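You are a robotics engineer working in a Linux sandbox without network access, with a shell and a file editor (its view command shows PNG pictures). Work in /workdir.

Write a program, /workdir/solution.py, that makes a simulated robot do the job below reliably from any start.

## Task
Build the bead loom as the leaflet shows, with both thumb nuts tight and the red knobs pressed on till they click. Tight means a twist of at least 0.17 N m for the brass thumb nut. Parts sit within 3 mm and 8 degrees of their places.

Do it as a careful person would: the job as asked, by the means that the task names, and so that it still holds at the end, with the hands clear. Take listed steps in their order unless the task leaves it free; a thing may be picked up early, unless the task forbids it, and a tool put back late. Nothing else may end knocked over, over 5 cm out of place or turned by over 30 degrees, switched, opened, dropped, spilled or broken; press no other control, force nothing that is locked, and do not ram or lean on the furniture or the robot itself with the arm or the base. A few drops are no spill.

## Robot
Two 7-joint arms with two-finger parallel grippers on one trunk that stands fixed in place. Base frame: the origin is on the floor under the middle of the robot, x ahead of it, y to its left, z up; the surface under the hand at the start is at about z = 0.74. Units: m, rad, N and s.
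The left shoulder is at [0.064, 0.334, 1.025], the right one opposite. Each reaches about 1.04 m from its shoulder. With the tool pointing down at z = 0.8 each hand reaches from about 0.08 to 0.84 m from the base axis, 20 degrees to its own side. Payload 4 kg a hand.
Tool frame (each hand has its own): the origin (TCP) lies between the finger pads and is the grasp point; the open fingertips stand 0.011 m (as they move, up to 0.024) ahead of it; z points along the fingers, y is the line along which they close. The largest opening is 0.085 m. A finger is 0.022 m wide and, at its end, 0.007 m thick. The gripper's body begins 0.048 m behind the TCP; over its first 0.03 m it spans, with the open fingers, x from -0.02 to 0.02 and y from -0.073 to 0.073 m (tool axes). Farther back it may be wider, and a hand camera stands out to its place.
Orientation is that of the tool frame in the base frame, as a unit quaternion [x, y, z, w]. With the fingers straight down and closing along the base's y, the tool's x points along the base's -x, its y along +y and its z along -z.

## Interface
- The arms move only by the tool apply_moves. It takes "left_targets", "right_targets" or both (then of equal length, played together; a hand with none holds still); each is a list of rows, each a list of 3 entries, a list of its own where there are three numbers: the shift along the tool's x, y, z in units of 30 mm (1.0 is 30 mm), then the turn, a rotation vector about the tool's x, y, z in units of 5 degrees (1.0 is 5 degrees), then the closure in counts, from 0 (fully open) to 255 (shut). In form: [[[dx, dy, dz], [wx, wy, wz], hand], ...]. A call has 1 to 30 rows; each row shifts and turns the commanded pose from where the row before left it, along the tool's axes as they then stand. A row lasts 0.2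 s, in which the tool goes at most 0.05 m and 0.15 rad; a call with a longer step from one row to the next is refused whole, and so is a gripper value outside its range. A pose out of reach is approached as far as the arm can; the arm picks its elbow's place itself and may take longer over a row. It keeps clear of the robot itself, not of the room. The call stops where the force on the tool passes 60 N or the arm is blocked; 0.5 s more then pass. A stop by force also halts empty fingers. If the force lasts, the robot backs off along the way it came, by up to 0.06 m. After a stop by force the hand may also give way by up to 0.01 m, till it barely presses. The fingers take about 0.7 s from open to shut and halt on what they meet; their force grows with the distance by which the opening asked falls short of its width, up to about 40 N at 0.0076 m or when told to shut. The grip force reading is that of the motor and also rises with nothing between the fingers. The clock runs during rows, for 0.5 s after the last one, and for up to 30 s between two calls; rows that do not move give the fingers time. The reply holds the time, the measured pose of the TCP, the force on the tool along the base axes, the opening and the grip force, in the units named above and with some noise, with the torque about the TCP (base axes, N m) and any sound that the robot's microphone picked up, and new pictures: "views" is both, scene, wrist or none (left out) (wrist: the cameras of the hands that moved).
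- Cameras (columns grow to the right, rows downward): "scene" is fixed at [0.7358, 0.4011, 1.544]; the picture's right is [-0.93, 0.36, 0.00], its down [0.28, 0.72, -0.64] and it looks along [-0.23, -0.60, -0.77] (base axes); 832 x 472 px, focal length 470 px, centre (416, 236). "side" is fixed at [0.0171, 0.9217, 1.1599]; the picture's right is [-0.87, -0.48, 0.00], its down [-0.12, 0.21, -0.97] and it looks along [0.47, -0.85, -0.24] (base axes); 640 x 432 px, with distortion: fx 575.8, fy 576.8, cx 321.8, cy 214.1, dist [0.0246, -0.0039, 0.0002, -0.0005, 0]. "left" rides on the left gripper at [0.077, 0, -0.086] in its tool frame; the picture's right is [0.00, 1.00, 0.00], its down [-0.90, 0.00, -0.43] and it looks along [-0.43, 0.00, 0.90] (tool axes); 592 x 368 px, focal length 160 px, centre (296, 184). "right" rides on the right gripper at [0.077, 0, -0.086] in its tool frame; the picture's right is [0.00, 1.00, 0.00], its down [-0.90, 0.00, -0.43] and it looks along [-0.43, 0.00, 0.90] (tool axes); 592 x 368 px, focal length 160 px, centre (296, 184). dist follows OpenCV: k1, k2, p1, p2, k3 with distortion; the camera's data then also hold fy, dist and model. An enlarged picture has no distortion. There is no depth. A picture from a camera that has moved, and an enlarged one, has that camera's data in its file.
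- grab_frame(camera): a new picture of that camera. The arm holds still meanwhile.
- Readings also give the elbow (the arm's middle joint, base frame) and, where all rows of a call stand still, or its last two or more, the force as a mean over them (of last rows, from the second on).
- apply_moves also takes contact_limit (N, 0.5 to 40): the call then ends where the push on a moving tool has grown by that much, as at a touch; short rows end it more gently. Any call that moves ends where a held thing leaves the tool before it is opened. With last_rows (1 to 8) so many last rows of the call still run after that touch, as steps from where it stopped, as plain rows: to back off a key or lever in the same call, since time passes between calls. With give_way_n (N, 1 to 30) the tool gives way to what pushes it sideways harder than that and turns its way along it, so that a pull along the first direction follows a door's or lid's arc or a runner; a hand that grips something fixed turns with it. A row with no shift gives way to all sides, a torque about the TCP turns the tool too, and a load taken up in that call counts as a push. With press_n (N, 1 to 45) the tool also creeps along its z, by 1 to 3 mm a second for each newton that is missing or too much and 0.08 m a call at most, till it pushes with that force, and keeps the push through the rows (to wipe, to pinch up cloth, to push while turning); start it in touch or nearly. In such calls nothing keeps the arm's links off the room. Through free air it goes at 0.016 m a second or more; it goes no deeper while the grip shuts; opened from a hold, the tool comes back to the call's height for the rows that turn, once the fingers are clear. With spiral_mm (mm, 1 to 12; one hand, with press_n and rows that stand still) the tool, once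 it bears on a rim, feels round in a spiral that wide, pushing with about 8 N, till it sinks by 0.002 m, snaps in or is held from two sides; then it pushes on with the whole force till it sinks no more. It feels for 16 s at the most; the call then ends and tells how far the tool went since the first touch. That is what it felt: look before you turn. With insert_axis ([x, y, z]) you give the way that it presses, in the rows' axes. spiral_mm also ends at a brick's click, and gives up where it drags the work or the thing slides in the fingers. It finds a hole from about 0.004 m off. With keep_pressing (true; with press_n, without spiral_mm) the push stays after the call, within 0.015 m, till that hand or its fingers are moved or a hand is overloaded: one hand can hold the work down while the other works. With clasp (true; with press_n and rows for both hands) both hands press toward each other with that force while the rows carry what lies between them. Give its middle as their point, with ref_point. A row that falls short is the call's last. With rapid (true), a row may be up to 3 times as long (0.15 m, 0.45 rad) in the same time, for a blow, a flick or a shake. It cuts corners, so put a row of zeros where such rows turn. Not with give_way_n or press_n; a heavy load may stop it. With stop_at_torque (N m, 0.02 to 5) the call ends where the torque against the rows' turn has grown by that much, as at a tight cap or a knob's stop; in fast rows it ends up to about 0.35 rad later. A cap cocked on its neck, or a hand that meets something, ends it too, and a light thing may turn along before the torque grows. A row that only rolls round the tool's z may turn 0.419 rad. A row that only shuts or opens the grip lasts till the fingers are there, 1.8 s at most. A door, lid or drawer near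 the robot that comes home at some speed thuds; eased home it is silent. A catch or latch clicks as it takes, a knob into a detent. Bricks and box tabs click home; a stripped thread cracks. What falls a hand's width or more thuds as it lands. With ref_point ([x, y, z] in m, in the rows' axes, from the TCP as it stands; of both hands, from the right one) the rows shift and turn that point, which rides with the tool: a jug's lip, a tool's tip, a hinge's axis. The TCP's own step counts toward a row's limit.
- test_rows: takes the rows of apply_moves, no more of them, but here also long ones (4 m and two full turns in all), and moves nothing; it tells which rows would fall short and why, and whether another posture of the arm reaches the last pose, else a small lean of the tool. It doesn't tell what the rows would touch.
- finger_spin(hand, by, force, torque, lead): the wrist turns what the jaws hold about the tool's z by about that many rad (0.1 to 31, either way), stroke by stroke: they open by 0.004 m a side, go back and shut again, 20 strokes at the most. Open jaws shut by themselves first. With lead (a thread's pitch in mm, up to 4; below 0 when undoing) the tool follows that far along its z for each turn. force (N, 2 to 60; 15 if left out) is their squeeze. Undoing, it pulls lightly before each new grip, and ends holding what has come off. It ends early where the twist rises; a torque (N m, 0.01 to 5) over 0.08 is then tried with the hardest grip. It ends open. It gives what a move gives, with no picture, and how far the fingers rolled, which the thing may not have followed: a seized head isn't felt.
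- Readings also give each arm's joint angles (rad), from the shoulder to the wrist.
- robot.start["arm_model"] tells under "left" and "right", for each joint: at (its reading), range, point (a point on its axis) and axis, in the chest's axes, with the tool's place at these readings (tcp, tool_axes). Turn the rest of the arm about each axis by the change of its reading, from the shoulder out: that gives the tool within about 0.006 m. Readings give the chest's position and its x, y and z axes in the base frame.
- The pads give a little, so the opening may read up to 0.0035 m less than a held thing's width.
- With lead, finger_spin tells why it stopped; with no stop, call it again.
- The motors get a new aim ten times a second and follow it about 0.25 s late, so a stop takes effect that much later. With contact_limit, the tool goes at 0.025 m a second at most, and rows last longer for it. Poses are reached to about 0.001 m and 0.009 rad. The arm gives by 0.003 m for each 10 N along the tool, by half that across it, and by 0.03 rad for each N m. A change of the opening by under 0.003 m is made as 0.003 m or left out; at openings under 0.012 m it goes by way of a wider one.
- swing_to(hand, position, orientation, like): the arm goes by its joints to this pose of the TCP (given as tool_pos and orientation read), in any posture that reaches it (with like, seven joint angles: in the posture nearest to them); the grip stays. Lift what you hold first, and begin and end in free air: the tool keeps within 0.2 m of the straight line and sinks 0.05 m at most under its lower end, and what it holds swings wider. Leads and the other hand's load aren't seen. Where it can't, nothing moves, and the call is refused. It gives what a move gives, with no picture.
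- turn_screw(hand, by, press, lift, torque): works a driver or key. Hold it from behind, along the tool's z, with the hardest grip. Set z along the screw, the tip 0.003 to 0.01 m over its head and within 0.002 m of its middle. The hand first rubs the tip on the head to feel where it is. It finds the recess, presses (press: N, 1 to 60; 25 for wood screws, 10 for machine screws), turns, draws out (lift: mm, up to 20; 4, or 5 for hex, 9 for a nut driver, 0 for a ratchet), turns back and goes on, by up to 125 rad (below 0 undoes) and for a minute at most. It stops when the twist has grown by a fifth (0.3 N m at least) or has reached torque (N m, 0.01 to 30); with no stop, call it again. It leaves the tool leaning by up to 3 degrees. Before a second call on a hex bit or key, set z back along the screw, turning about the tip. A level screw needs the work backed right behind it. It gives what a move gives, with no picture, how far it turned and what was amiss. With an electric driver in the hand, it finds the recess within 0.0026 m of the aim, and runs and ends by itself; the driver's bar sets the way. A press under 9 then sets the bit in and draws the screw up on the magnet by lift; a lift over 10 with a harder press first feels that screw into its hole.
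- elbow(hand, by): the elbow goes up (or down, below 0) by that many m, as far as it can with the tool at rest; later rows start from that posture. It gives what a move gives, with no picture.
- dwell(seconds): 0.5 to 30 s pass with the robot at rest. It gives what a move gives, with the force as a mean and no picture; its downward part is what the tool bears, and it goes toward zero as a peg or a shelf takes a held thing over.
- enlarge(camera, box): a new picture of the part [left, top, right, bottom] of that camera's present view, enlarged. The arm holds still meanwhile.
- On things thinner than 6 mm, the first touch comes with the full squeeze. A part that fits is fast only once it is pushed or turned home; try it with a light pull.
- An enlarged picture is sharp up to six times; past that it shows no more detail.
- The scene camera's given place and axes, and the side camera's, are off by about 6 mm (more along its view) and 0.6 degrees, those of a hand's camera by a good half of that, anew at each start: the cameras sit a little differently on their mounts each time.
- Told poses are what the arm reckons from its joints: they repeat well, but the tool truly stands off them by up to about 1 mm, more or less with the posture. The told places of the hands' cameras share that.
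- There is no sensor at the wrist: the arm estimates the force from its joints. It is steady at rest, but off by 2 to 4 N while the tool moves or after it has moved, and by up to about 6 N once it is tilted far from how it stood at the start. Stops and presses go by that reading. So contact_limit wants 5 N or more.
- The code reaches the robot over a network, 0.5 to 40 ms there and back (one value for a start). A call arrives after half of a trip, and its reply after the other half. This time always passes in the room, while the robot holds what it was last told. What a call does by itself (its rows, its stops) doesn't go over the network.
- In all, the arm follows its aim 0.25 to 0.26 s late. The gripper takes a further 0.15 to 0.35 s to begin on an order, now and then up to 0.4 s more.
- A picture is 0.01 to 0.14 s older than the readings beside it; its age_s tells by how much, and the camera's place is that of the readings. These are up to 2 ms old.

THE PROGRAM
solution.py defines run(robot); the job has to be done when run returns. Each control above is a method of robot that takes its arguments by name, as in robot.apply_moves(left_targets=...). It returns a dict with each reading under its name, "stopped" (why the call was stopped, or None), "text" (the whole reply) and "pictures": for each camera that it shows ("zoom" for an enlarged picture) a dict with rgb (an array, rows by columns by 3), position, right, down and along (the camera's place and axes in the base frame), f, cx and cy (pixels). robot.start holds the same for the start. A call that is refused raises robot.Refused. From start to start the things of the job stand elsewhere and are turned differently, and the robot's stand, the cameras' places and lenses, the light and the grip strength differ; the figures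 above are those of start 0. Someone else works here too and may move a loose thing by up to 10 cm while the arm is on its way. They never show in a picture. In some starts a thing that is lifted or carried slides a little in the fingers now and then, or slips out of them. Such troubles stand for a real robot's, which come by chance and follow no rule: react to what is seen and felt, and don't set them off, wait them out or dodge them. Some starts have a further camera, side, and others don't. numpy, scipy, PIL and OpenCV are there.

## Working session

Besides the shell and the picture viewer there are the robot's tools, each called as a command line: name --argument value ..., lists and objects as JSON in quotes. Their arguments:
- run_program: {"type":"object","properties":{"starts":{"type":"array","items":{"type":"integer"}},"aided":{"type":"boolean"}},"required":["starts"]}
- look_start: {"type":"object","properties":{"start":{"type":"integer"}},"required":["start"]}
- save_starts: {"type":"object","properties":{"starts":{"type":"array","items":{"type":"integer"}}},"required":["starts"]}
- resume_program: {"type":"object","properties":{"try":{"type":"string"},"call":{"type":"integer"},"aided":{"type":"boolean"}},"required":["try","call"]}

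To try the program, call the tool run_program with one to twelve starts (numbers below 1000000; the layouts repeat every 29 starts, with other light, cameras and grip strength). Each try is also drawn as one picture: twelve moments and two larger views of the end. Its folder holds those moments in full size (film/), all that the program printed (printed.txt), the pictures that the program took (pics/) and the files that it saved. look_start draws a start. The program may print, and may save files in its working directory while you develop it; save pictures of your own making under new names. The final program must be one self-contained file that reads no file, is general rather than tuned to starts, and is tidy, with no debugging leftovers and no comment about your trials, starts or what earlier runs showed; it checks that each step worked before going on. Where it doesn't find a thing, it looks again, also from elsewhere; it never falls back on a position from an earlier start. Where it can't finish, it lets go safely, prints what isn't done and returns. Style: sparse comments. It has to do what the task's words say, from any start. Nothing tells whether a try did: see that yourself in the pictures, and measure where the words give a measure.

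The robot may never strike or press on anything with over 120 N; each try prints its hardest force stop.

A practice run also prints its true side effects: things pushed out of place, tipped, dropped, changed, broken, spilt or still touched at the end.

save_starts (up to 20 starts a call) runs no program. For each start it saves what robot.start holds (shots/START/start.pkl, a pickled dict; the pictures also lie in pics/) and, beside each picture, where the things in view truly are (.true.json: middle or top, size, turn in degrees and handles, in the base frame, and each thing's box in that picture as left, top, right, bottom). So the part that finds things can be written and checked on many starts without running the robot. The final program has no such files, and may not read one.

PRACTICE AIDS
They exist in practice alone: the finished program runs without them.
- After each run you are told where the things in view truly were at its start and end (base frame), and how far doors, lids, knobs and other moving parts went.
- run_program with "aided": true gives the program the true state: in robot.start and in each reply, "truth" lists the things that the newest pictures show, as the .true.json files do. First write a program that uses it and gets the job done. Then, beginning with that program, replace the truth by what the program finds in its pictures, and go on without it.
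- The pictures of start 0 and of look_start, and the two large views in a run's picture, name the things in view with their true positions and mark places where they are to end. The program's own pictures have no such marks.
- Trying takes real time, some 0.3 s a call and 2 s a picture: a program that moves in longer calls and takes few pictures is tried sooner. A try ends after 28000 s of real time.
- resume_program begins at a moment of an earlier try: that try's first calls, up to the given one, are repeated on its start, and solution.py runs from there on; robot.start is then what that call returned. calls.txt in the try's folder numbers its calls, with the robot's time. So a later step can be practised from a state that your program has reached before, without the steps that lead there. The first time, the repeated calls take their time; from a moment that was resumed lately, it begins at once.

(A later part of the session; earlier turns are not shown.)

```bash
cd /workdir && cat src/a_head.py src/e_arm.py src/f_parts.py
```

```text
"""Builds the bead loom: spacers, combs, rollers, plain side, nuts, discs, knobs."""
import collections
import itertools

import cv2
import numpy as np
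from scipy import ndimage
from scipy.spatial import cKDTree
from scipy.spatial.transform import Rotation

MM = 0.001
TABLE = 0.74
UP = np.array([0.0, 0.0, 1.0])


class Trouble(Exception):
    """A step did not work out."""


# ---------------------------------------------------------------- geometry

def frame(p=(0, 0, 0), R=None):
    T = np.eye(4)
    T[:3, 3] = p
    if R is not None:
        T[:3, :3] = R
    return T


def turn(vector):
    return Rotation.from_rotvec(vector).as_matrix()


def turn_of(R):
    return Rotation.from_matrix(R).as_rotvec()


def flat(x, y, z, yaw=0.0):
    return frame((x, y, z), turn(UP * yaw))


def yaw_of(T):
    return np.arctan2(T[1, 0], T[0, 0])


def tilt_of(T):
    return np.arccos(np.clip(T[2, 2], -1, 1))


def carry(T, P):
    return np.asarray(P) @ T[:3, :3].T + T[:3, 3]


def shifted(T, by):
    return frame(T[:3, 3] + by, T[:3, :3])


def nudged(T, step):
    return T @ frame(step[:3], turn(step[3:]))


def swung(R, axis):
    """The attitude R, turned the shortest way till its z lies along axis."""
    across = np.cross(R[:, 2], unit(axis))
    return turn(unit(across) * np.arcsin(min(norm(across), 1))) @ R


def wrap(angle):
    return (angle + np.pi) % (2 * np.pi) - np.pi


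def unit(v):
    return v / (np.linalg.norm(v, axis=-1, keepdims=True) + 1e-12)


inv = np.linalg.inv
norm = np.linalg.norm


def fingertip(width):
    """How far the fingertips stand ahead of the TCP at this opening."""
    return np.sqrt(0.057 ** 2 - (width / 2 - 0.0058) ** 2) - 0.033


def hand_blocks(width):
    """The hand as tapered blocks in the tool frame, eight corners each."""
    tip, h = fingertip(width), width / 2

    def block(x, near, far):
        return np.array([(a, b, z) for y0, y1, z in (near, far) for a in x for b in (y0, y1)])

    finger = [block((-0.011, 0.011), (h, h + 0.008, tip), (h, h + 0.015, tip - 0.012)),
              block((-0.011, 0.011), (h, h + 0.015, tip - 0.012), (h, h + 0.015, tip - 0.038)),
              block((-0.014, 0.014), (h + 0.006, h + 0.016, tip - 0.032), (h, h + 0.031, tip - 0.043)),
              block((-0.019, 0.019), (h, h + 0.031, tip - 0.041), (0.005, 0.064 + 0.1 * width, -0.09))]
    return finger + [b * (1, -1, 1) for b in finger] + [
        block((-0.017, 0.017), (-0.02, 0.02, -0.046), (-0.045, 0.045, -0.075)),
        block((-0.04, 0.04), (-0.04, 0.04, -0.092), (-0.048, 0.048, -0.26)),
        block((-0.062, -0.033), (-0.017, 0.017, -0.078), (-0.017, 0.017, -0.12)),
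        block((0.06, 0.097), (-0.016, 0.016, -0.079), (-0.016, 0.016, -0.115)),
        block((0.03, 0.078), (-0.047, 0.047, -0.133), (-0.047, 0.047, -0.16))]


# ---------------------------------------------------------------- arms

OPEN = 0.0852


class Slipped(Trouble):
    """What the hand held has left it."""


def attitude(heading, lean=0.0, roll=0.0):
    """Fingers down with the camera toward heading; lean swings the fingers to the camera's side."""
    return turn(UP * heading) @ turn((roll, -lean, 0)) @ np.diag([1.0, -1, -1])


def tilt_and_heading(R):
    tilt = unit(np.cross(-UP, R[:3, 2])) * np.arccos(np.clip(-R[2, 2], -1, 1))
    return tilt, yaw_of(turn(-tilt) @ R[:3, :3])


class Arm:
    def __init__(self, robot, side):
        self.robot, self.side = robot, side
        model = robot.start["arm_model"][side]
        joints = np.array(model["point"]) + robot.start["chest position"]
        self.shoulder = np.append(joints[0, :2], joints[1, 2])
        self.upper, self.fore = norm(joints[3] - joints[1]), norm(joints[5] - joints[3])
        self.reach, self.limits, self.cramped = self.upper + self.fore - 0.016, np.array([2.2, 1.95, 2.4]), False
        self.hand_length = norm(np.subtract(model["tcp"], model["point"][5]))
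        self.roll_sign = np.sign(model["axis"][6][2])
        self.mount, self.calibrated = np.eye(4), False
        self.closure, self.load, self.clicks = 0, None, 0
        self.read(robot.start)
        self.aim = self.pose
        first = Shot(robot.start["pictures"][side], self)
        self.lens = first.f, first.centre, first.size
        self.camera = inv(self.pose) @ first.told
        self.white = np.full(3, 190.0)
        self.white = table_colour(first)

    def read(self, reply):
        def own(name):
            return reply[f"{self.side}_{name}"]

        self.pose = frame(own("tool_pos"), Rotation.from_quat(own("orientation")).as_matrix())
        self.force, self.torque = np.array(own("wrist_force")), np.array(own("ft_torque"))
        self.width, self.joints = own("grip_width"), own("joint angles")
        self.stopped, self.text = reply["stopped"], reply["text"]

    @property
    def at(self):
        return self.pose[:3, 3]

    def bearing(self, p):
        return np.arctan2(p[1] - self.shoulder[1], p[0] - self.shoulder[0])

    def to_wrist(self, T):
        return T[:3, 3] - self.hand_length * T[:3, 2] - self.shoulder

    def stretch(self, T):
        return norm(self.to_wrist(T))

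    def wrist(self, T):
        """How far the last three joints stand from their middles when the elbow is up."""
        out, far = unit(self.to_wrist(T)), self.stretch(T)
        up = unit(UP - out[2] * out)
        dip = np.arccos(np.clip((far ** 2 + self.fore ** 2 - self.upper ** 2) / (2 * far * self.fore), -1, 1))
        fore = np.cos(dip) * out - np.sin(dip) * up
        hinge = unit(np.cross(fore, T[:3, 2]))
        return np.arccos(np.clip([hinge @ np.cross(up, out), fore @ T[:3, 2], -hinge @ T[:3, 1]], -1, 1))

    def twist(self, T):
        return abs(wrap(tilt_and_heading(T)[1] - self.bearing(T[:3, 3])))

    def reaches(self, T):
        return 0.25 < self.stretch(T) < self.reach and self.twist(T) < 2.4 and (self.wrist(T) < self.limits).all()

    def eased(self, T):
        """The pose, tipped as far as it takes to bring it into reach."""
        axis = unit(np.cross(T[:3, 3] - self.shoulder, UP))
        for angle in np.arange(0, 1, 0.01):
            tipped = frame(T[:3, 3], turn(axis * angle) @ T[:3, :3])
            if self.stretch(tipped) < self.reach + 0.003 and self.wrist(tipped)[1] < self.limits[1] + 0.02:
                break
        return tipped

    def line(self, start, goal, step=0.04):
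        """Poses along a straight way; the wrist turns the way round that its joint allows."""
        (tilt0, head0), (tilt1, head1) = tilt_and_heading(start), tilt_and_heading(goal)
        p0, p1 = start[:3, 3], goal[:3, 3]
        near = self.bearing(p0) + (self.roll_sign * self.joints[6] if self.twist(start) > 2.5 else 0)
        head0, head1 = near + wrap(head0 - near), self.bearing(p1) + wrap(head1 - self.bearing(p1))
        count = int(max(norm(p1 - p0) / step, np.hypot(head1 - head0, norm(tilt1 - tilt0)) / 0.135)) + 1
        return [self.eased(frame(p0 + t * (p1 - p0),
                                 turn(tilt0 + t * (tilt1 - tilt0)) @ attitude(head0 + t * (head1 - head0))))
                for t in np.arange(1, count + 1) / count]

    def send(self, rows, **options):
        self.read(self.robot.apply_moves(**{f"{self.side}_targets": rows}, **options))
        self.clicks += any(line.startswith("heard") and ("snap" in line or "click" in line)
                           for line in self.text.splitlines())
        if "out of reach" in self.text:
            self.aim, self.cramped = self.pose, True
            self.reach, self.limits = self.reach - 0.003, self.limits - (0.1, 0.02, 0.05)
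            raise Trouble("the arm fell short of a pose")
        if "the measured one" in self.text:
            self.aim = self.pose
        elif self.stopped or "press_n" in options:
            self.recall(0)
        if self.load and self.width < self.load.width - 0.005:
            raise Slipped(f"the {self.load.name} slipped out of the fingers")

    def recall(self, slack=1.1 * MM):
        """Corrects the record of the commanded pose where it has drifted from the measured one."""
        off = inv(self.aim) @ self.pose
        self.aim = frame((self.pose if norm(off[:3, 3]) > slack else self.aim)[:3, 3],
                         (self.pose if norm(turn_of(off[:3, :3])) > 0.013 else self.aim)[:3, :3])

    def row(self, step):
        return [(step[:3] / 0.03).tolist(), (np.degrees(step[3:]) / 5).tolist(), self.closure]

    def follow(self, way, rest=0, **options):
        """Sends the poses as rows. False if something stopped the hand."""
        rows, aims, aim = [], [], self.aim
        for goal in way:
            gap = inv(aim) @ goal
            for left in range(int(max(norm(gap[:3, 3]) / 0.047, norm(turn_of(gap[:3, :3])) / 0.145)) + 1, 0, -1):
                gap = inv(aim) @ goal
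                step = np.concatenate([(gap[:3, 3] / left).round(4), (turn_of(gap[:3, :3]) / left).round(3)])
                rows.append(self.row(step))
                aim = nudged(aim, step)
                aims.append(aim)
        rows += [self.row(np.zeros(6))] * rest
        aims += [aim] * rest
        for i in range(0, len(rows), 30):
            self.aim = aims[i:i + 30][-1]
            self.send(rows[i:i + 30], **options)
            if self.stopped:
                return False
        return True

    def go(self, goal, step=0.04, rest=0, **options):
        return self.follow(self.line(self.aim, goal, step), rest, **options)

    def lift(self, by, step=0.02, rest=0, **options):
        return self.go(shifted(self.aim, UP * by), step, rest, **options)

    def spin(self, angle, pace, rest=0, **options):
        """Rolls the tool about its z, clockwise when it points down."""
        count = int(abs(angle) / pace) + 1
        step = np.array([0, 0, 0, 0, 0, round(angle / count, 3)])
        self.aim = nudged(self.aim, count * step)
        self.send([self.row(step)] * count + [self.row(0 * step)] * rest, **options)

    def press(self, newtons, most, until=lambda: False):
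        """Pushes straight down with that force, if it meets something within most."""
        idle, start = self.force[2], self.at[2]
        for _ in range(25):
            missing = newtons - (self.force[2] - idle)
            if missing < 1 or until():
                return True
            if start - self.at[2] > most or not self.lift(-np.clip(missing / 3000, MM, 0.004), 1.2 * MM, rest=1):
                break
        return False

    def raise_elbow(self):
        if abs(self.joints[2]) > 1:
            self.read(self.robot.elbow(hand=self.side, by=0.4))
            self.recall()

    def unwind(self):
        """Brings the arm into its usual posture: elbow up, fingers down, wrist not twisted."""
        ahead = self.bearing(self.at)
        goal = self.eased(frame(self.at, attitude(ahead)))
        self.cramped = False
        self.read(self.robot.swing_to(
            hand=self.side, position=self.at.tolist(), like=[self.roll_sign * ahead, 0.3, 0, 1.8, 0, 1, 0],
            orientation=Rotation.from_matrix(goal[:3, :3]).as_quat().tolist()))
        self.aim = self.pose

    def unload(self):
        self.follow([frame(self.at, self.aim[:3, :3])], 1)

    def jaws(self, width):
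        self.closure = int(np.clip(round(255 * (1 - width / OPEN)), 0, 255))
        self.follow([], 2)

    def settle(self, goal, points, within=0.3 * MM):
        """Brings points that ride with the tool to where goal puts them. The aim moves in coarse steps,
        so a few aims are tried and the best is kept."""
        tried, aim = [], goal
        self.recall()
        for attempt in range(9):
            self.go(aim, 0.02, rest=1)
            miss = carry(goal, points) - carry(self.pose, points)
            worst = norm(miss[:, :2], axis=1).max()
            if worst < within * (1 + 0.1 * attempt):
                return
            tried.append((worst, self.aim))
            dither = 0.1 * MM * attempt * np.array([np.cos(2.4 * attempt), np.sin(2.4 * attempt), 0])
            swing = turn_of(goal[:3, :3] @ self.pose[:3, :3].T)
            aim = frame(aim[:3, 3] + 0.8 * miss.mean(0) * (1, 1, 0) + dither,
                        turn(0.6 * swing * (np.abs(swing) > 0.006)) @ aim[:3, :3])
        self.go(min(tried, key=lambda t: t[0])[1], rest=1)

    def trace_pads(self):
        self.jaws(OPEN)
        shots = [self.look(carry(self.pose, face), 0.004) for face in Pads.FACES]
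        for shot in shots:
            shot.clear[:] = 1
        pose = search(Pads(), self.pose, shots, sweep(span(3, 0.3), span(3, 0.3), span(3, 0.4)))
        pose, share, traces = fit(Pads(), pose, shots, (2, 2, 2, 10, 10, 10))
        return [trace.weeded(pose) for trace in traces if share > 0.85]

    def glance(self):
        return Shot(self.robot.grab_frame(camera=self.side)["pictures"][self.side], self)

    def look(self, points, margin=0.012):
        """An enlarged picture round the points."""
        f, centre, size = self.lens
        P = carry(inv(self.pose @ self.camera @ self.mount), np.reshape(points, (-1, 3)))
        scale = f / np.maximum(P[:, 2:], 0.03)
        low, high = (centre + ((P[:, :2] - margin) * scale).min(0), centre + ((P[:, :2] + margin) * scale).max(0))
        low, high = np.clip(low, 0, size), np.clip(high, 0, size)
        half = size / 2 * np.clip(((high - low) / size).max(), 1 / 6, 0.9)
        middle = np.clip((low + high) / 2, half, size - half)
        box = np.concatenate([middle - half, middle + half]).round(1).tolist()
        return Shot(self.robot.enlarge(camera=self.side, box=box)["pictures"]["zoom"], self)


# ---------------------------------------------------------------- the kit

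BOLT, COMB, ROLLER = (38, -12), (74, 14), (109, -5)
ENDS = (-1, 1)
SLAB = [(260, 56, 0, 12, "wood")]
PIN_HOLES = [(end * x, y, 4.25, 12, "wood") for end in ENDS for x, y in (COMB, ROLLER)]
BOLT_HOLES = [(end * BOLT[0], BOLT[1], 3.4, 12, "wood") for end in ENDS]
BOLTS = Body([(end * BOLT[0], BOLT[1], 2.9, 12, 120.7, "steel") for end in ENDS])
BODIES = {
    "bolted": Body(slabs=SLAB, holes=PIN_HOLES),
    "plain": Body(slabs=SLAB, holes=PIN_HOLES + BOLT_HOLES),
    "rack": Body(slabs=[(170, 46, 0, 20, "wood")]),
    "spacer": Body([(0, 0, 9, 0.7, 79.3, "wood")], holes=[(0, 0, 3.65, 79.3, "wood")]),
    "comb": Body([(0, 0, 4, 1.7, 11, "wood"), (0, 0, 6.3, 11.5, 89.5, "wood"), (0, 0, 7, 15, 86, "steel"),
                  (0, 0, 4, 90, 99.3, "wood")]),
    "roller": Body([(0, 0, 4, 1.7, 11, "wood"), (0, 0, 12, 12, 89, "wood"), (0, 0, 4, 90, 123.5, "wood")]),
    "nut": Body([(0, 0, 12.3, 0.7, 10.3, "brass")]),
    "disc": Body([(0, 0, 15.7, 0.5, 8.5, "black")]),
    "knob": Body([(0, 0, 12.7, 1, 17.3, "red")]),
    "axle": Body([(0, 0, 4, 0, 20.5, "wood")]),
}
NAMES = {"bolted": "bolted side", "plain": "plain side", "nut": "thumb nut", "disc": "ratchet disc"}
# Width between the fingers, height, and how far above its foot the fingertips take it.
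SIZES = {kind: np.array(size) * MM for kind, size in {
    "bolted": (56, 12, 1.5), "rack": (46, 20, 2), "plain": (56, 12, 1.5), "spacer": (18, 80, 55),
    "comb": (14, 101, 65), "roller": (24, 125, 65), "nut": (25, 11, 2), "disc": (32, 9, 1.5),
    "knob": (26, 20, 4), "axle": (8, 22, 4)}.items()}
# Where on the bolted side a part belongs; its foot's height where it first meets its place and when home;
# and how far above home it may come to rest before it is screwed or pressed on.
SEATS = {"spacer": (BOLT, 122, 12, 4), "comb": (COMB, 12, 1, 4), "roller": (ROLLER, 12, 1, 4),
         "plain": ((0, 0), 126, 92, 2), "nut": (BOLT, 122, 104, 10), "disc": (ROLLER, 126, 104, 2),
         "knob": (ROLLER, 126, 115, 5)}
# What a part has to meet, about the middle of its place.
MOUTHS = {"spacer": Body([(0, 0, 2.9, 100, 120.7, "steel")]), "comb": Body(holes=[(0, 0, 4.25, 12, "wood")]),
          "plain": Body([(end * ROLLER[0], ROLLER[1], r, z0, z1, "wood") for end in ENDS
                         for r, z0, z1 in ((12, 13, 90), (4, 91, 124.5))]),
          "disc": Body([(0, 0, 4, 104, 124.5, "wood")], holes=[(0, 0, 2.4, 126, "wood")]),
          "knob": Body([(0, 0, 4, 113, 124.5, "wood")], holes=[(0, 0, 2.4, 126, "wood")])}
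MOUTHS.update(roller=MOUTHS["comb"], nut=Body([(0, 0, 2.9, 104, 120.7, "steel")]))
RACK_PLACES = {"spacer": (0.058, 0, 0.02), "comb": (0, 0, 0.009), "roller": (-0.058, 0, 0.009)}
REVERSIBLE = ("spacer", "comb", "nut", "disc")
COLOURS = {"nut": "brass", "disc": "black", "knob": "red"}
STEPS = [(kind, end) for kind in SEATS for end in (ENDS if kind != "plain" else (0,))]


def seat(kind, end):
    (x, y), _, home, _ = SEATS[kind]
    return frame(np.array([end * x, y, home]) * MM)


def on_side(heading):
    return turn(UP * heading) @ turn((0, np.pi / 2, 0))


def resting(kind, point, R):
    """A part of this kind that rests on the point in the attitude R."""
    width, height, _ = SIZES[kind]
    middle = point + UP * (height * abs(R[2, 2]) + width * norm(R[:2, 2])) / 2
    return Thing(kind, frame(middle - R[:, 2] * height / 2, R))


def filled(corners, pitch):
    """Points that fill the block with these eight corners."""
    corners = corners.reshape(2, 2, 2, 3)
    mixes = [np.linspace((1, 0), (0, 1), 2 + int(norm(np.diff(corners, axis=k), axis=-1).max() / pitch))
             for k in range(3)]
    return np.einsum("ai,bj,ck,ijkd->abcd", *mixes, corners).reshape(-1, 3)


class Thing:
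    def __init__(self, kind, pose, rack=None):
        self.kind, self.pose, self.rack = kind, pose, rack
        self.name, self.body = NAMES.get(kind, kind), BODIES[kind]
        self.width, self.height, self.grip = SIZES[kind]
        self.seat = self.in_hand = None
        self.lost = self.done = False
        self.twists = []

    @property
    def middle(self):
        return carry(self.pose, UP * self.height / 2)

    @property
    def underside(self):
        return self.corners()[:, 2].min()

    @property
    def upright(self):
        return self.pose[2, 2] > 0.7

    @property
    def lying(self):
        return abs(self.pose[2, 2]) <= 0.7

    @property
    def length(self):
        """Its extent along the x of its level frame."""
        return self.body.slabs[0][0] if self.body.slabs else self.height if self.lying else self.width

    def level_frame(self):
        return flat(*self.middle, np.arctan2(self.pose[1, 2], self.pose[0, 2]) if self.lying else yaw_of(self.pose))

    def reversed(self):
        return Thing(self.kind, self.pose @ frame(UP * self.height, turn((np.pi, 0, 0))))

    def corners(self, pose=None):
        length = self.body.slabs[0][0] if self.body.slabs else self.width
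        box = itertools.product((-length / 2, length / 2), (-self.width / 2, self.width / 2), (0, self.height))
        return carry(self.pose if pose is None else pose, list(box))

    def footprint(self, xy=GRID_XY):
        """The distance from the thing, seen from above."""
        if self.body.slabs or self.lying:
            return box_distance(xy, self.middle, yaw_of(self.level_frame()), self.length, self.width)
        return norm(xy - self.middle[:2], axis=-1) - self.width / 2

    def stamp(self, heights):
        def raise_to(mask, z):
            heights[mask] = np.maximum(heights[mask], z - TABLE)

        if self.body.slabs or self.lying:
            raise_to(self.footprint() < CELL / 2, self.corners()[:, 2].max())
        extra = {"bolted": BOLTS.cylinders, "rack": [(0.058, 0, 0.003, 0.02, 0.036, "")]}.get(self.kind, [])
        for x, y, r, z0, z1, _ in [] if self.lying else self.body.cylinders + extra:
            slant = np.sin(tilt_of(self.pose))
            for z in np.linspace(z0, z1, 2 + int(slant * (z1 - z0) / r)):
                p = carry(self.pose, (x, y, z))
                raise_to(norm(GRID_XY - p[:2], axis=-1) < r + CELL / 2, p[2] + r * slant + MM)


def hand_points(width):
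    return np.concatenate([filled(block, 0.005 if block[0, 2] > -0.05 else 0.012) for block in hand_blocks(width)])


class Relief:
    """Tells how much room the hand has beside what stands on the table."""
    GAPS = (0.0025, 0.005, 0.01, 0.015, 0.025)

    def __init__(self, heights):
        self.grown = [cv2.dilate(heights, cv2.getStructuringElement(
            cv2.MORPH_ELLIPSE, (2 * round(gap / CELL) + 1,) * 2)) for gap in self.GAPS]

    def room(self, P):
        at, room = cell(P), 0.0
        for gap, heights in zip(self.GAPS, self.grown):
            below = heights[at]
            if ((below > 0) & (P[:, 2] - TABLE < below + gap / 2)).any():
                break
            room = gap
        return room
```

```bash
cd /workdir && cat dev/harness.py && cat tmp/st.py tmp/ar.py tmp/brief.py && cut -c1-220 runs/039_start22/log.txt | grep -v -i "fit \|truth" | head -80
```

```text
# ================= DEV HARNESS
import pickle, time, traceback, functools, sys
_FITS = []; _DROP = {}; _DROPS = collections.Counter(); _RNG = np.random.default_rng(); _B = [None]; _STACK = []
np.set_printoptions(suppress=True, linewidth=200, precision=2)
_LOG = open('log.txt', 'w'); _N = [0]; _D = [0]; _T0 = time.time(); _IND = [0]; _SUM = []; _LOST = [0]
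def log(*a):
    print(f'[{_N[0]}]' + ' ' * _IND[0], *a, file=_LOG, flush=True)
def ps(T):
    return f'{(T[:3,3]*1000).round(1)} yaw {np.degrees(yaw_of(T)):.1f} ax {(T[:2,2]*1000).round(0)}'
class _Rob:
    def __init__(s, r): s._r = r; s.start = r.start; s.Refused = r.Refused; s.truth = []
    def maybe_drop(s, kw):
        b = _B[0]; side = 'left' if 'left_targets' in kw else 'right'; arm = getattr(b, side); rows = kw[side + '_targets']
        if not arm.load: s.fuse = None; return
        if vars(s).get('fuse') is None:
            n = _DROPS[arm.load]; s.fuse = _RNG.choice([_RNG.integers(2, 8), _RNG.integers(5, 45), _RNG.integers(5, 45)]) if _RNG.random() < _DROP.get(arm.load.kind, 0) * 0.25 ** n else 1e9
        if len(kw) > 1 or 'slide_home' in _STACK: return
        s.fuse -= len(rows)
        if s.fuse >= 0: return
        k = max(1, len(rows) + s.fuse); s.fuse = 1e9; _DROPS[arm.load] += 1
        wide = int(255 * (1 - (arm.load.width + 0.008) / OPEN)); still = [[0, 0, 0], [0, 0, 0]]
        s._r.apply_moves(**{side + '_targets': (rows[:max(0, k - 3)] + [r[:2] + [wide] for r in rows[max(0, k - 3):k]] + [still + [wide]] * 3)[:30]})
        r = s._r.apply_moves(**{side + '_targets': [still + [255]] * 2}); _N[0] += 1
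        r['stopped'] = 'DROPPED; the commanded pose is now the measured one'; r['text'] += '\n' + r['stopped']
        return r
    def __getattr__(s, k):
        if k.startswith('_'): raise AttributeError(k)
        def f(**kw):
            _N[0] += 1
            r = s.maybe_drop(kw) if k == 'apply_moves' and _DROP else None
            r = r or getattr(s._r, k)(**kw)
            if r.get('truth'): s.truth = r['truth']; s.truths = (vars(s).get('truths', []) + [s.truth])[-4:]
            if k not in ('enlarge', 'grab_frame'):
                side = 'left' if 'left_targets' in kw else 'right'
                ex = [l for l in r['text'].split('\n') if not l.startswith(('left_', 'right_', 'chest', 'time')) and 'joints allow' not in l and 'stops so far' not in l]
                opt = {a: b for a, b in kw.items() if 'targets' not in a and 'axis' not in a}
                if (ex and k != 'elbow') or r['stopped']:
                    log('  >', k, opt, ex, 't', r.get('time'), r.get(side + '_tool_pos'), 'F', r.get(side + '_wrist_force'), 'T', r.get(side + '_ft_torque'), 'w', r.get(side + '_grip_width'))
            return r
        return f
def _pack(shots): return [dict(f=s.f, centre=s.centre, told=s.told, tool=s.tool, width=s.width, mount=s.arm.mount, white=s.arm.white, jpg=cv2.imencode('.jpg', s.rgb.astype(np.uint8), [1, 97, cv2.IMWRITE_JPEG_SAMPLING_FACTOR, cv2.IMWRITE_JPEG_SAMPLING_FACTOR_444])[1]) for s in shots]
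_si = Shot.__init__
def _shot_init(s, picture, arm):
    _si(s, picture, arm); s.width = arm.width
Shot.__init__ = _shot_init
_fit = fit
def fit(body, pose, shots, spread, screens=(), about=None, reaches=(6, 3, 2)):
    out = _fit(body, pose, shots, spread, screens, about, reaches)
    if sys._getframe(1).f_code.co_name == 'refine': return out
    _FITS.append(dict(n=_D[0], call=_N[0], kind=next((k for k, b in BODIES.items() if b is body), 'x'), start=pose, pose=out[0], share=out[1], by=sys._getframe(1).f_code.co_name,
                      shots=_pack(shots)))
    name = next((k for k, b in BODIES.items() if b is body), 'x')
    d = inv(pose) @ out[0]
    log('fit', name, f'#{_D[0]} share {out[1]:.2f} n', sum(len(t.P) for t in out[2]), ps(out[0]), 'd', d[:3, 3] * 1000, (turn_of(d[:3, :3]) * 1000).round(0))
    ims = []
    for s in shots:
        im = cv2.resize(s.rgb.astype(np.uint8), None, fx=2, fy=2, interpolation=cv2.INTER_CUBIC)
        for t in out[2]:
            if t.shot is s:
                for u, m, w in zip(s.project(carry(out[0], t.P)), t.miss(out[0]), t.weight):
                    cv2.circle(im, tuple(int(v) for v in (u + .5) * 2), 1, (0, 255, 0) if abs(m) < 1 and w > .45 else (255, 0, 255), -1)
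        ims.append(im)
    cv2.imwrite(f'dbg_{_D[0]:03d}_{name}_c{_N[0]}.jpg', np.vstack(ims)[..., ::-1], [1, 80]); _D[0] += 1
    return out
def _short(a):
    if isinstance(a, Thing): return a.kind + str((a.middle * 1000).round(0)) + ('' if a.pose[2, 2] > .999 else str(a.pose[:3, 2].round(2)))
    if isinstance(a, Arm): return a.side
    if isinstance(a, Survey) or (isinstance(a, list) and a and not isinstance(a[0], float)): return ''
    if isinstance(a, np.ndarray): return ps(a) if a.shape == (4, 4) else '..'
    if isinstance(a, (tuple, list)): return '(' + ','.join(_short(x) for x in a[:6]) + ')'
    if isinstance(a, float): return f'{a:.4g}'
    return str(a)[:30]
def _wrap(cls, name):
    f = getattr(cls, name)
    def g(self, *a, **k):
        name == 'best_way' or log(name, *[_short(x) for x in a]); _IND[0] += 1; _STACK.append(name)
        if cls is not Arm: _B[0] = self
        if name == 'find': _save(self, 'find')
        try:
            r = f(self, *a, **k)
        except Trouble as e:
            if not hasattr(e, 'seen'):
                e.seen = 1; _LOST[0] += name == 'find'; log('!!!', type(e).__name__, e); _SUM.append(f'{_N[0]}:{name}:{str(e)[:60]}')
            if _LOST[0] > 2: raise RuntimeError('abort')
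            raise
        finally: _IND[0] -= 1; _STACK.pop()
        if name == 'settle':
            log(' miss', ((carry(a[0], a[1]) - carry(self.pose, a[1])) * 1000).round(2).tolist(), 'rot', (turn_of(a[0][:3, :3] @ self.pose[:3, :3].T) * 1000).round(0), 'F', self.force)
        elif name in ('measure_held', 'pick') and self.busy.load:
            log(' in_hand', ps(self.busy.load.in_hand), 'w', self.busy.width)
        elif name == 'hold_loom':
            log(' left', self.left.joints, self.left.width, self.left.force)
        elif name == 'calibrate':
            log(' mount', self.right.mount[:3, 3] * 1000, turn_of(self.right.mount[:3, :3]) * 1000)
        elif name == 'look_around':
            cv2.imwrite(f'dbg_{_D[0]:03d}_around_c{_N[0]}.jpg', np.vstack([np.hstack([s.rgb.astype(np.uint8) for s in r.shots[i:i + 2]]) for i in (0, 2)])[..., ::-1], [1, 85]); _D[0] += 1
            _FITS.append(dict(n=_D[0], call=_N[0], kind='x', by='around', shots=_pack(r.shots)))
            log(' truth', *sorted({f"{t['name'].split()[1]}{[round(v * 1000) for v in t['centre']]}t{t.get('tilt', 0):.0f}" for ts in vars(self.robot).get('truths', []) for t in ts if norm(a[0][:2] - t['centre'][:2]) < a[1] and ' ' in t['name']}))
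        elif name in ('measure_loom', 'scan', 'leads'): pass
        elif r is not None: log(' ->', _short(r))
        if name == 'take_stock':
            for t in self.things: log('   ', t.kind, ps(t.pose))
        if name in ('prepare', 'put_on', 'step', 'fetch', 'take_in'): _save(self, name)
        return r
    setattr(cls, name, g)
def _save(b, name):
    th = b.things
    ix = lambda t: th.index(t) if t in th else None
    st = {k: v for k, v in vars(b).items() if not isinstance(v, (Arm, Thing)) and k not in ('things', 'robot') and not callable(v)}
    st['scenery'] = st['scenery'].astype(np.float16)
    import gzip
    pickle.dump(dict(st=st, things=[{k: (ix(v) if k == 'rack' else v) for k, v in vars(t).items() if k != 'body'} for t in th], loom=ix(b.loom), busy=b.busy.side,
        arms={a.side: {k: (ix(v) if k == 'load' else v) for k, v in vars(a).items() if k != 'robot'} for a in (b.left, b.right)}), gzip.open(f'state_{_N[0]:04d}_{name}.pkl', 'wb'))
def restore(robot, path):
    import gzip, glob
    path = sorted(glob.glob(path))[-1]
    d = pickle.load(gzip.open(path)); b = Builder.__new__(Builder); vars(b).update(d['st']); b.scenery = b.scenery.astype(np.float32); b.robot = robot
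    b.things = [Thing(t['kind'], t['pose']) for t in d['things']]
    for t, s in zip(b.things, d['things']):
        vars(t).update(s); t.rack = None if s['rack'] is None else b.things[s['rack']]
        t.width, t.height, t.grip = SIZES[t.kind]
    b.loom = b.things[d['loom']]
    for k, v in d['arms'].items():
        a = Arm.__new__(Arm); vars(a).update(v); a.robot = robot; setattr(b, k, a); a.load = None if a.load is None else b.things[a.load]
    b.busy = getattr(b, d['busy'])
    if not hasattr(b, 'clutter'):
        b.clutter, b.loom_held = np.zeros(GRID, bool), False
        for a in (b.left, b.right): a.limits, a.cramped = np.array([2.2, 1.95, 2.4]), False
    if not hasattr(b, 'held_end'): b.held_end = 0
    _N[0] = int(path.split('state_')[1][:4])
    return b
for _n, _f in list((n, c) for c in Builder.__mro__[:-1] for n, f in vars(c).items() if callable(f) and not isinstance(f, staticmethod)):
    if _n not in ('__init__', 'loose', 'heights', 'screens', 'build', 'standoff', 'travel', 'note', 'top_side', 'persist', 'useful_grasp', 'grasps', 'free_spots', 'guesses', 'set_scenery', 'seated', 'in_place', 'supports', 'riders', 'relief', 'landings', 'undone', 'assemble', 'any_grasps', 'holds', 'grip_nut', 'set_clutter', 'find_lost'): _wrap(_f, _n)
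_wrap(Arm, 'settle')
_run = run
def main(robot): _run(robot)
def run(robot):
    try: main(_Rob(robot))
    except Exception: log(traceback.format_exc()); print(traceback.format_exc().strip().split('\n')[-1][-100:])
    pickle.dump(_FITS, open('fits.pkl', 'wb'))
    print('real', round(time.time() - _T0), 's;', _SUM)
exec(open('/workdir/tmp/load.py').read())
import gzip
_h=open('/workdir/dev/harness.py').read()
_N=[0]
exec(_h[_h.index('def restore'):_h.index('for _n, _f in list')])
exec(_h[_h.index('def ps'):_h.index('class _Rob')])
exec(open('/workdir/tmp/st.py').read())
def draw(shots, items, out='tmp/o.jpg', z=1.5):
    ims=[]
    for s in shots:
        im=cv2.resize(s.rgb,None,fx=z,fy=z,interpolation=cv2.INTER_CUBIC)
        for body,pose,screens in items:
            t=Trace(s,body,pose,screens)
            if len(t.P)>8:
                t.snap(2)
                for u,f in zip(t.uv,t.found(pose)): cv2.circle(im,tuple(int(v) for v in (u+.5)*z),1,(0,255,0) if f>.5 else (255,0,255),-1)
        ims.append(im)
    cv2.imwrite(out,np.vstack([np.hstack(ims[:2]),np.hstack(ims[2:4])])[...,::-1])
def around(run,call,b):
    rec=next(f for f in pickle.load(open(f'/workdir/runs/{run}/fits.pkl','rb')) if f['by']=='around' and f['call']==call)
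    S=fitshots(rec); return Survey(S,b.clutter,S[0].arm.white)
import sys,re
for r in sys.argv[1:]:
    out=[]; last=None; t=''; tw=0
    for l in open(f'/workdir/runs/{r}/log.txt'):
        m=re.match(r'\[(\d+)\] +(.*)',l)
        if not m: continue
        prev,t=t,m[2]
        if t.startswith('step '): out.append(f'\n  {m[1]} {t[5:].strip()}:')
        elif not out: continue
        elif t.startswith('fit bolted'):
            p=re.search(r'\[ *(\S+) +(\S+) .*?\] yaw (\S+)',t); p=[float(p[i]) for i in (1,2,3)]
            if last and max(abs(a-b) for a,b in zip(p,last))>1.6: out.append('loom(%.1f,%.1f,%.1f)'%tuple(a-b for a,b in zip(p,last)))
            last=p
        elif 'since the first touch' in t: out.append('spiral'+str([round(float(v)*1000,1) for v in re.search(r'touch: \[(.*?)\]',t)[1].split(',')]).replace(' ',''))
        elif 'spiral' in t: out.append('spiral?')
        elif t.startswith('!!!'): out.append(t[2:60].replace(' the ',' ').replace(' is not where it was','').replace(' slipped out of fingers','').strip())
        elif 'heard' in t: out.append(re.search(r"heard: (.*?)'",t)[1])
        elif t.startswith('in_hand'):
            p=re.search(r'\[ *(\S+) +(\S+) +(\S+) *\] yaw \S+ ax \[ *(\S+) +(\S+) *\]',t); p=[float(p[i]) for i in (1,2,3,4,5)]
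            if ih and (abs(p[0]-ih[0])>1.2 or abs(p[2]-ih[2])>1.2): out.append('slid(%.1f,%.1f,%.0f)'%(p[0]-ih[0],p[2]-ih[2],p[3]-ih[3]))
            ih=p
        elif t.startswith('pick '): ih=None
        elif t.startswith(('ferry','drag')): out.append(t.split()[0])
        elif t.startswith('try_twist'): tw=1
        elif t.startswith('->') and tw:
            tw=0
            if float(t[3:])>.08: out.append('tw'+t[4:])
        elif t.startswith('left '): out.append('held')
        elif 'out of reach' in t: out.append('REACH')
    print(r,re.sub(r'\n  \d+ \w+ -?\d:(?= \n|$)','',' '.join(out)).replace('\n ',' |'))
[0] prepare
[0]  park right
[2]  take_stock 0
[2]   scan 0
[2]    park left
[33]   read_side [ 717.5 -170.   740. ] yaw 97.2 ax [0. 0.]
[33]    hover_across [ 717.5 -170.   740. ] yaw 97.2 ax [0. 0.] 0.24 0.04
[35]    -> plain[ 724. -172.  746.]
[35]   read_side [ 477.5 -135.   740. ] yaw 103.1 ax [0. 0.]
[35]    hover_across [ 477.5 -135.   740. ] yaw 103.1 ax [0. 0.] 0.24 0.04
[37]    -> bolted[ 480. -138.  746.]
[37]   calibrate bolted[ 480. -138.  746.]
[55]    mount [-0.25  3.17 -1.77] [-2.42  0.32  6.16]
[55]      plain [ 724.  -172.2  740.5] yaw 96.8 ax [0. 0.]
[55]      bolted [ 476.9 -139.4  740.5] yaw -76.3 ax [-0.  0.]
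[55]      rack [ 537.5 -375.   740.5] yaw -16.2 ax [0. 0.]
[55]      spacer [ 593.2 -391.2  760.5] yaw -16.2 ax [0. 0.]
[55]      comb [ 537.5 -375.   749.5] yaw -16.2 ax [0. 0.]
[55]      roller [ 481.8 -358.8  749.5] yaw -16.2 ax [0. 0.]
[55]      rack [665.   10.  740.5] yaw 0.0 ax [0. 0.]
[55]      spacer [723.   10.  760.5] yaw 0.0 ax [0. 0.]
[55]      comb [665.   10.  749.5] yaw 0.0 ax [0. 0.]
[55]      roller [607.   10.  749.5] yaw 0.0 ax [0. 0.]
[55]      nut [608.1 141.2 740.5] yaw 0.0 ax [0. 0.]
[55]      nut [ 627.9 -149.9  740.5] yaw 0.0 ax [0. 0.]
[55]      disc [ 662.2 -402.8  740.5] yaw 0.0 ax [0. 0.]
[55]      disc [495.6 117.8 740.5] yaw 0.0 ax [0. 0.]
[55]      knob [672.9 100.4 740.5] yaw 0.0 ax [0. 0.]
[55]      knob [ 818.7 -414.3  740.5] yaw 0.0 ax [0. 0.]
[55] step spacer -1
[55]  put_on spacer -1
[55]   fetch spacer
[55]    pick right spacer[ 593. -391.  801.] (2.229,6.196,0,0,0.014,0.025)
[57]     inspect rack[ 538. -375.  751.] 10
[60]     inspect spacer[ 591. -389.  800.] 3 0.35
[62]     settle [ 590.2 -388.8  839.4] yaw -5.0 ax [0. 0.] .. 0.0006
[63]      miss [[-0.05, -0.02, -0.14]] rot [-0. -4.  1.] F [ 0.8 -0.5  0.2]
[65]     in_hand [ 0.3 -0.  79.2] yaw 9.2 ax [-4. -0.] w 0.0177
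[65]   placing [-38. -12.  12.] yaw 0.0 ax [0. 0.]
[65]    -> [-38. -12.  12.] yaw 65.0 ax [0. 0.]
[65]   line_up [-38. -12.  12.] yaw 65.0 ax [0. 0.]
[66]    measure_held
[67]     in_hand [ 0.3 -0.1 78.4] yaw 9.2 ax [-4.  3.] w 0.0177
[67]    measure_loom -0.038
[71]    sight spacer [-38. -12.  12.] yaw 65.0 ax [0. 0.]
[72]     -> [ 455.8 -105.2  752.5] yaw -11.3 ax [ 0. -0.]
[73]    measure_held
[74]     in_hand [ 0.3  0.3 79. ] yaw 9.2 ax [-4.  3.] w 0.0177
[74]    settle [ 455.9 -104.6  945.5] yaw -2.1 ax [-4. -3.] ..
[79]     miss [[0.13, -0.38, -0.06]] rot [-3. -2.  3.] F [ 0.7 -1.2 -1. ]
[79]    -> [ 455.8 -105.2  752.5] yaw -11.3 ax [ 0. -0.]
[79]   slide_home [ 455.8 -105.2  752.5] yaw -11.3 ax [ 0. -0.]
[85]    -> True
[85]   let_go right
[88]   -> spacer[ 456. -105.  793.]
[88] step spacer 1
[88]  put_on spacer 1
[88]   fetch spacer
[88]    pick right spacer[723.  10. 801.] (3.501,0.08727,0.25,0,0.014,0.025)
[90]     inspect rack[665.  10. 751.] 10
[93]     inspect spacer[722.  10. 801.] 3 0.35
[95]     settle [719.5   9.5 839.1] yaw 5.0 ax [246.  22.] .. 0.0006
[96]      miss [[-0.03, 0.54, -0.24]] rot [ 0. -3.  5.] F [ 0.6 -0.8  0.1]
[98]     in_hand [-16.4  -0.   77.2] yaw 5.3 ax [244.  -0.] w 0.018
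[98]   placing [ 38. -12.  12.] yaw 0.0 ax [0. 0.]
[98]    -> [ 38. -12.  12.] yaw 75.0 ax [0. 0.]
[98]   line_up [ 38. -12.  12.] yaw 75.0 ax [0. 0.]
[100]      > apply_moves {} ['DROPPED; the commanded pose is now the measured one'] t 174.3 [0.7199, 0.0092, 0.8991] F [-0.1, 0.1, -0.4] T [0.1, 0.07, -0.12] w 0.0
[100]    !!! Slipped the spacer slipped out of the fingers
[100] take_in the spacer slipped out of the 
[100] get_clear spacer
[101] find spacer[723.   9. 860.] 0
[101]  look_around .. 0.17
[109]  identify  spacer[723.   9. 860.]
[109]   leads  spacer[723.   9. 860.]
[109]     -> (0.8237,spacer[699. 101. 749.][ 0.69  0.72 -0.  ])
[109]     -> (0.8296,spacer[699. 101. 749.][ 0.69  0.72 -0.  ])
[109]     -> (0.8297,spacer[699. 101. 749.][ 0.69  0.72 -0.  ])
[109]     -> (0,spacer[ 591. -389.  800.])
[109]     -> (0.1219,spacer[716.  10. 801.])
```

```bash
cd /workdir && cut -c1-230 runs/039_start22/log.txt | grep -E "ferry|pick |set_down|!!!|truth|fetch|stopped|> apply" | sed -n 4,50p
```

```text
[88]    pick right spacer[723.  10. 801.] (3.501,0.08727,0.25,0,0.014,0.025)
[100]      > apply_moves {} ['DROPPED; the commanded pose is now the measured one'] t 174.3 [0.7199, 0.0092, 0.8991] F [-0.1, 0.1, -0.4] T [0.1, 0.07, -0.12] w 0.0
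[100]    !!! Slipped the spacer slipped out of the fingers
[109]   truth comb[664, 11, 800]t0 parts[664, 11, 758]t0 roller[606, 11, 812]t0 roller[667, 106, 750]t0 spacer[697, 102, 749]t90
[117]    truth comb[664, 11, 800]t0 parts[664, 11, 758]t0 roller[667, 106, 750]t0 spacer[697, 102, 749]t90 thumb[607, 142, 745]t0
[117]   fetch spacer
[117]    ferry spacer[699. 101. 750.][-0.69 -0.72 -0.  ] 
[117]     pick right spacer[699. 101. 750.][-0.69 -0.72 -0.  ] (7.468,0.8078,0.3,-0.04,0.014,0.015)
[128]     set_down right [579.3 -41.4 749.5] yaw 15.5 ax [ 267. -964.]
[130]        > apply_moves {} ['DROPPED; the commanded pose is now the measured one'] t 224.1 [0.7133, 0.1178, 0.8273] F [1.2, -0.1, -0.5] T [0.21, 0.32, -0.1] w 0.0
[130]      !!! Slipped the spacer slipped out of the fingers
[139]   truth comb[664, 11, 800]t0 parts[664, 11, 758]t0 roller[667, 106, 750]t0 spacer[705, 108, 749]t90 thumb[607, 142, 745]t0
[147]    truth comb[664, 11, 800]t0 parts[664, 11, 758]t0 roller[667, 106, 750]t0 spacer[705, 108, 749]t90 thumb[607, 142, 745]t0
[147]   fetch spacer
[147]    ferry spacer[707. 106. 750.][-0.68 -0.73 -0.  ] 
[147]     pick right spacer[707. 106. 750.][-0.68 -0.73 -0.  ] (6.67,0.8236,0.3,-0.03,0.014,0.015)
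[157]     set_down right [546.3 -47.8 749.5] yaw -143.6 ax [ 593. -805.]
[170]       truth comb[664, 11, 800]t0 loom[476, -138, 801]t0 parts[664, 11, 758]t0 roller[606, 11, 812]t0 spacer[456, -104, 792]t0 spacer[570, -79, 749]t90 thumb[627, -149, 745]t0
[178]        truth roller[606, 11, 812]t0 spacer[570, -79, 749]t90 thumb[627, -149, 745]t0
[178]    ferry spacer[572. -80. 750.][-0.59  0.81 -0.  ] 
[178]     pick right spacer[572. -80. 750.][-0.59  0.81 -0.  ] (3.461,5.343,-1.11e-16,-0.005,0.014,0.015)
[190]     set_down right [546.3 -47.8 749.5] yaw -143.6 ax [ 593. -805.]
[203]       truth comb[664, 11, 800]t0 loom[476, -138, 801]t0 parts[664, 11, 758]t0 roller[606, 11, 812]t0 spacer[456, -104, 792]t0 spacer[569, -79, 749]t90 thumb[627, -149, 745]t0
[211]        truth roller[606, 11, 812]t0 spacer[569, -79, 749]t90 thumb[627, -149, 745]t0
[211]    ferry spacer[570. -79. 750.][-0.6  0.8 -0. ] 
[211]     pick right spacer[570. -79. 750.][-0.6  0.8 -0. ] (3.459,5.35,-1.11e-16,-0.005,0.014,0.015)
[222]     set_down right [546.3 -47.8 749.5] yaw 36.4 ax [ 593. -805.]
[235]       truth comb[664, 11, 800]t0 loom[476, -138, 801]t0 parts[664, 11, 758]t0 roller[606, 11, 812]t0 spacer[456, -104, 792]t0 spacer[569, -79, 749]t90 thumb[627, -149, 745]t0
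[243]        truth roller[606, 11, 812]t0 spacer[569, -79, 749]t90 thumb[627, -149, 745]t0
[243]    ferry spacer[570. -79. 750.][-0.6  0.8 -0. ] 
[243]     pick right spacer[570. -79. 750.][-0.6  0.8 -0. ] (3.458,5.353,-1.11e-16,-0.005,0.014,0.015)
[253]     set_down right [546.3 -47.8 749.5] yaw 36.4 ax [ 593. -805.]
[266]       truth comb[664, 11, 800]t0 loom[476, -138, 801]t0 parts[664, 11, 758]t0 roller[606, 11, 812]t0 spacer[456, -104, 792]t0 spacer[571, -81, 749]t90 thumb[627, -149, 745]t0
[274]        truth roller[606, 11, 812]t0 spacer[571, -81, 749]t90 thumb[627, -149, 745]t0
[274]    ferry spacer[572. -82. 750.][-0.59  0.8  -0.  ] 
[274]     pick right spacer[572. -82. 750.][-0.59  0.8  -0.  ] (3.423,5.349,-0.1,-0.005,0.014,0.025)
[284]     set_down right [546.3 -47.8 749.5] yaw 36.4 ax [ 593. -805.]
[297]       truth comb[664, 11, 800]t0 loom[476, -138, 801]t0 parts[664, 11, 758]t0 roller[606, 11, 812]t0 spacer[456, -104, 792]t0 spacer[570, -80, 749]t90 thumb[627, -149, 745]t0
[305]        truth roller[606, 11, 812]t0 spacer[570, -80, 749]t90 thumb[627, -149, 745]t0
[305]    ferry spacer[571. -81. 749.][-0.6  0.8 -0. ] 
[305]     pick right spacer[571. -81. 749.][-0.6  0.8 -0. ] (3.455,5.356,-1.11e-16,-0.005,0.014,0.015)
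[320]     set_down right [546.3 -47.8 749.5] yaw -143.6 ax [ 593. -805.]
[334]       truth comb[664, 11, 800]t0 loom[476, -138, 801]t0 parts[664, 11, 758]t0 roller[606, 11, 812]t0 spacer[456, -104, 792]t0 spacer[569, -81, 749]t90 thumb[627, -149, 745]t0
[342]        truth roller[606, 11, 812]t0 spacer[569, -81, 749]t90 thumb[627, -149, 745]t0
[342]    !!! Lost the spacer cannot be picked up
[351]   truth comb[664, 11, 800]t0 loom[476, -138, 801]t0 loom[720, -172, 746]t0 parts[664, 11, 758]t0 roller[606, 11, 812]t0 spacer[456, -104, 792]t0 spacer[569, -81, 749]t90 thumb[627, -149, 745]t0
[359]    truth roller[606, 11, 812]t0 spacer[569, -81, 749]t90 thumb[627, -149, 745]t0
```

```bash
cd /workdir && ls runs/039_start22 | grep -v dbg | head -30; ls runs/039_start22/film
```

```text
calls.txt
film
film.png
fits.pkl
log.txt
pics
printed.txt
solution.py
state_0055_prepare.pkl
state_0065_fetch.pkl
state_0088_put_on.pkl
state_0088_step.pkl
state_0098_fetch.pkl
state_0100_take_in.pkl
state_0101_find.pkl
state_0130_take_in.pkl
state_0131_find.pkl
state_0162_find.pkl
state_0195_find.pkl
state_0227_find.pkl
state_0258_find.pkl
state_0289_find.pkl
state_0325_find.pkl
state_0342_take_in.pkl
state_0343_find.pkl
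state_0375_find.pkl
state_0406_find.pkl
state_0437_find.pkl
state_0468_find.pkl
state_0500_find.pkl
00_0s.png
01_66s.png
02_156s.png
03_277s.png
04_487s.png
05_779s.png
06_1171s.png
07_1465s.png
08_1821s.png
09_2379s.png
10_2943s.png
11_3547s.png
```

```bash
cd /workdir && cut -c1-230 runs/039_start6/log.txt | grep -E "bolted \[|ferry|pick |set_down|!!!|truth|fetch|stopped|> apply|in_hand|placing" | grep -v "fit " | sed -n 1,40p; ls runs/039_start6 | grep state
```

```text
[55]      bolted [ 564.5 -297.4  740. ] yaw -90.8 ax [-0.  0.]
[55]   fetch spacer
[55]    pick right spacer[ 666. -478.  800.] (2.229,6.021,0,0,0.014,0.025)
[65]     in_hand [ 0.1 -0.  79. ] yaw -16.1 ax [-4.  0.] w 0.0172
[65]   placing [-38. -12.  12.] yaw 0.0 ax [0. 0.]
[67]     in_hand [ 0.1 -0.1 78.6] yaw -16.1 ax [-4.  4.] w 0.0172
[74]     in_hand [ 0.1 -0.1 78.7] yaw -16.0 ax [-4.  4.] w 0.0172
[83]       > apply_moves {} ['DROPPED; the commanded pose is now the measured one'] t 140.7 [0.5539, -0.2582, 0.9442] F [-1.4, 1.0, -1.6] T [-0.16, -0.16, -0.08] w 0.0
[83]     !!! Slipped the spacer slipped out of the fingers
[92]   truth loom[565, -298, 801]t0 loom[669, -293, 746]t0 spacer[553, -260, 792]t0 thumb[442, -249, 745]t0 thumb[514, -99, 745]t0
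[100]    truth loom[565, -298, 801]t0 spacer[553, -260, 792]t0
[100]   fetch spacer
[100]    pick right spacer[707. -31. 800.] (2.854,0.4363,0.125,0,0.014,0.025)
[111]     in_hand [-8.7 -0.  79. ] yaw 2.6 ax [129.   0.] w 0.0179
[111]   placing [ 38. -12.  12.] yaw 0.0 ax [0. 0.]
[113]      > apply_moves {} ['DROPPED; the commanded pose is now the measured one'] t 203.2 [0.705, -0.0322, 0.8996] F [-1.0, 0.4, -1.8] T [-0.06, -0.17, 0.07] w 0.0
[113]    !!! Slipped the spacer slipped out of the fingers
[122]   truth comb[654, -54, 800]t0 parts[654, -54, 758]t0 roller[600, -76, 812]t0 roller[649, 40, 750]t0 spacer[729, -37, 806]t35
[130]    truth comb[654, -54, 800]t0 parts[654, -54, 758]t0 spacer[729, -37, 806]t35
[138]    truth comb[654, -54, 800]t0 parts[654, -54, 758]t0 roller[649, 40, 750]t0 spacer[729, -37, 806]t35
[175]    truth comb[654, -54, 800]t0 parts[654, -54, 758]t0 spacer[729, -37, 806]t35
[175]   fetch spacer
[175]    pick right spacer[728. -37. 806.][ 0.56 -0.14  0.82] (3.753,6.021,0.25,0,0.014,0.025)
[185]     in_hand [-51.1   0.   55.4] yaw -31.8 ax [759.  -0.] w 0.0179
[185]   placing [ 38. -12.  12.] yaw 0.0 ax [0. 0.]
[185]    !!! Trouble the spacer's place is out of reach
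[186]   placing [ 38. -12.  12.] yaw 0.0 ax [0. 0.]
[186]    !!! Trouble the spacer's place is out of reach
[187]   placing [ 38. -12.  12.] yaw 0.0 ax [0. 0.]
[187]    !!! Trouble the spacer's place is out of reach
[188]   placing [ 38. -12.  12.] yaw 0.0 ax [0. 0.]
[188]    !!! Trouble the spacer's place is out of reach
[189]   placing [ 38. -12.  12.] yaw 0.0 ax [0. 0.]
[189]    !!! Trouble the spacer's place is out of reach
[190]   placing [ 38. -12.  12.] yaw 0.0 ax [0. 0.]
[190]    !!! Trouble the spacer's place is out of reach
[191]   placing [ 38. -12.  12.] yaw 0.0 ax [0. 0.]
[191]    !!! Trouble the spacer's place is out of reach
[192]   placing [ 38. -12.  12.] yaw 0.0 ax [0. 0.]
[192]    !!! Trouble the spacer's place is out of reach
state_0055_prepare.pkl
state_0065_fetch.pkl
state_0083_take_in.pkl
state_0084_find.pkl
state_0100_step.pkl
state_0111_fetch.pkl
state_0113_take_in.pkl
state_0114_find.pkl
state_0185_fetch.pkl
state_0185_take_in.pkl
state_0186_take_in.pkl
state_0187_take_in.pkl
state_0188_take_in.pkl
state_0189_take_in.pkl
state_0190_take_in.pkl
state_0191_take_in.pkl
state_0192_take_in.pkl
```

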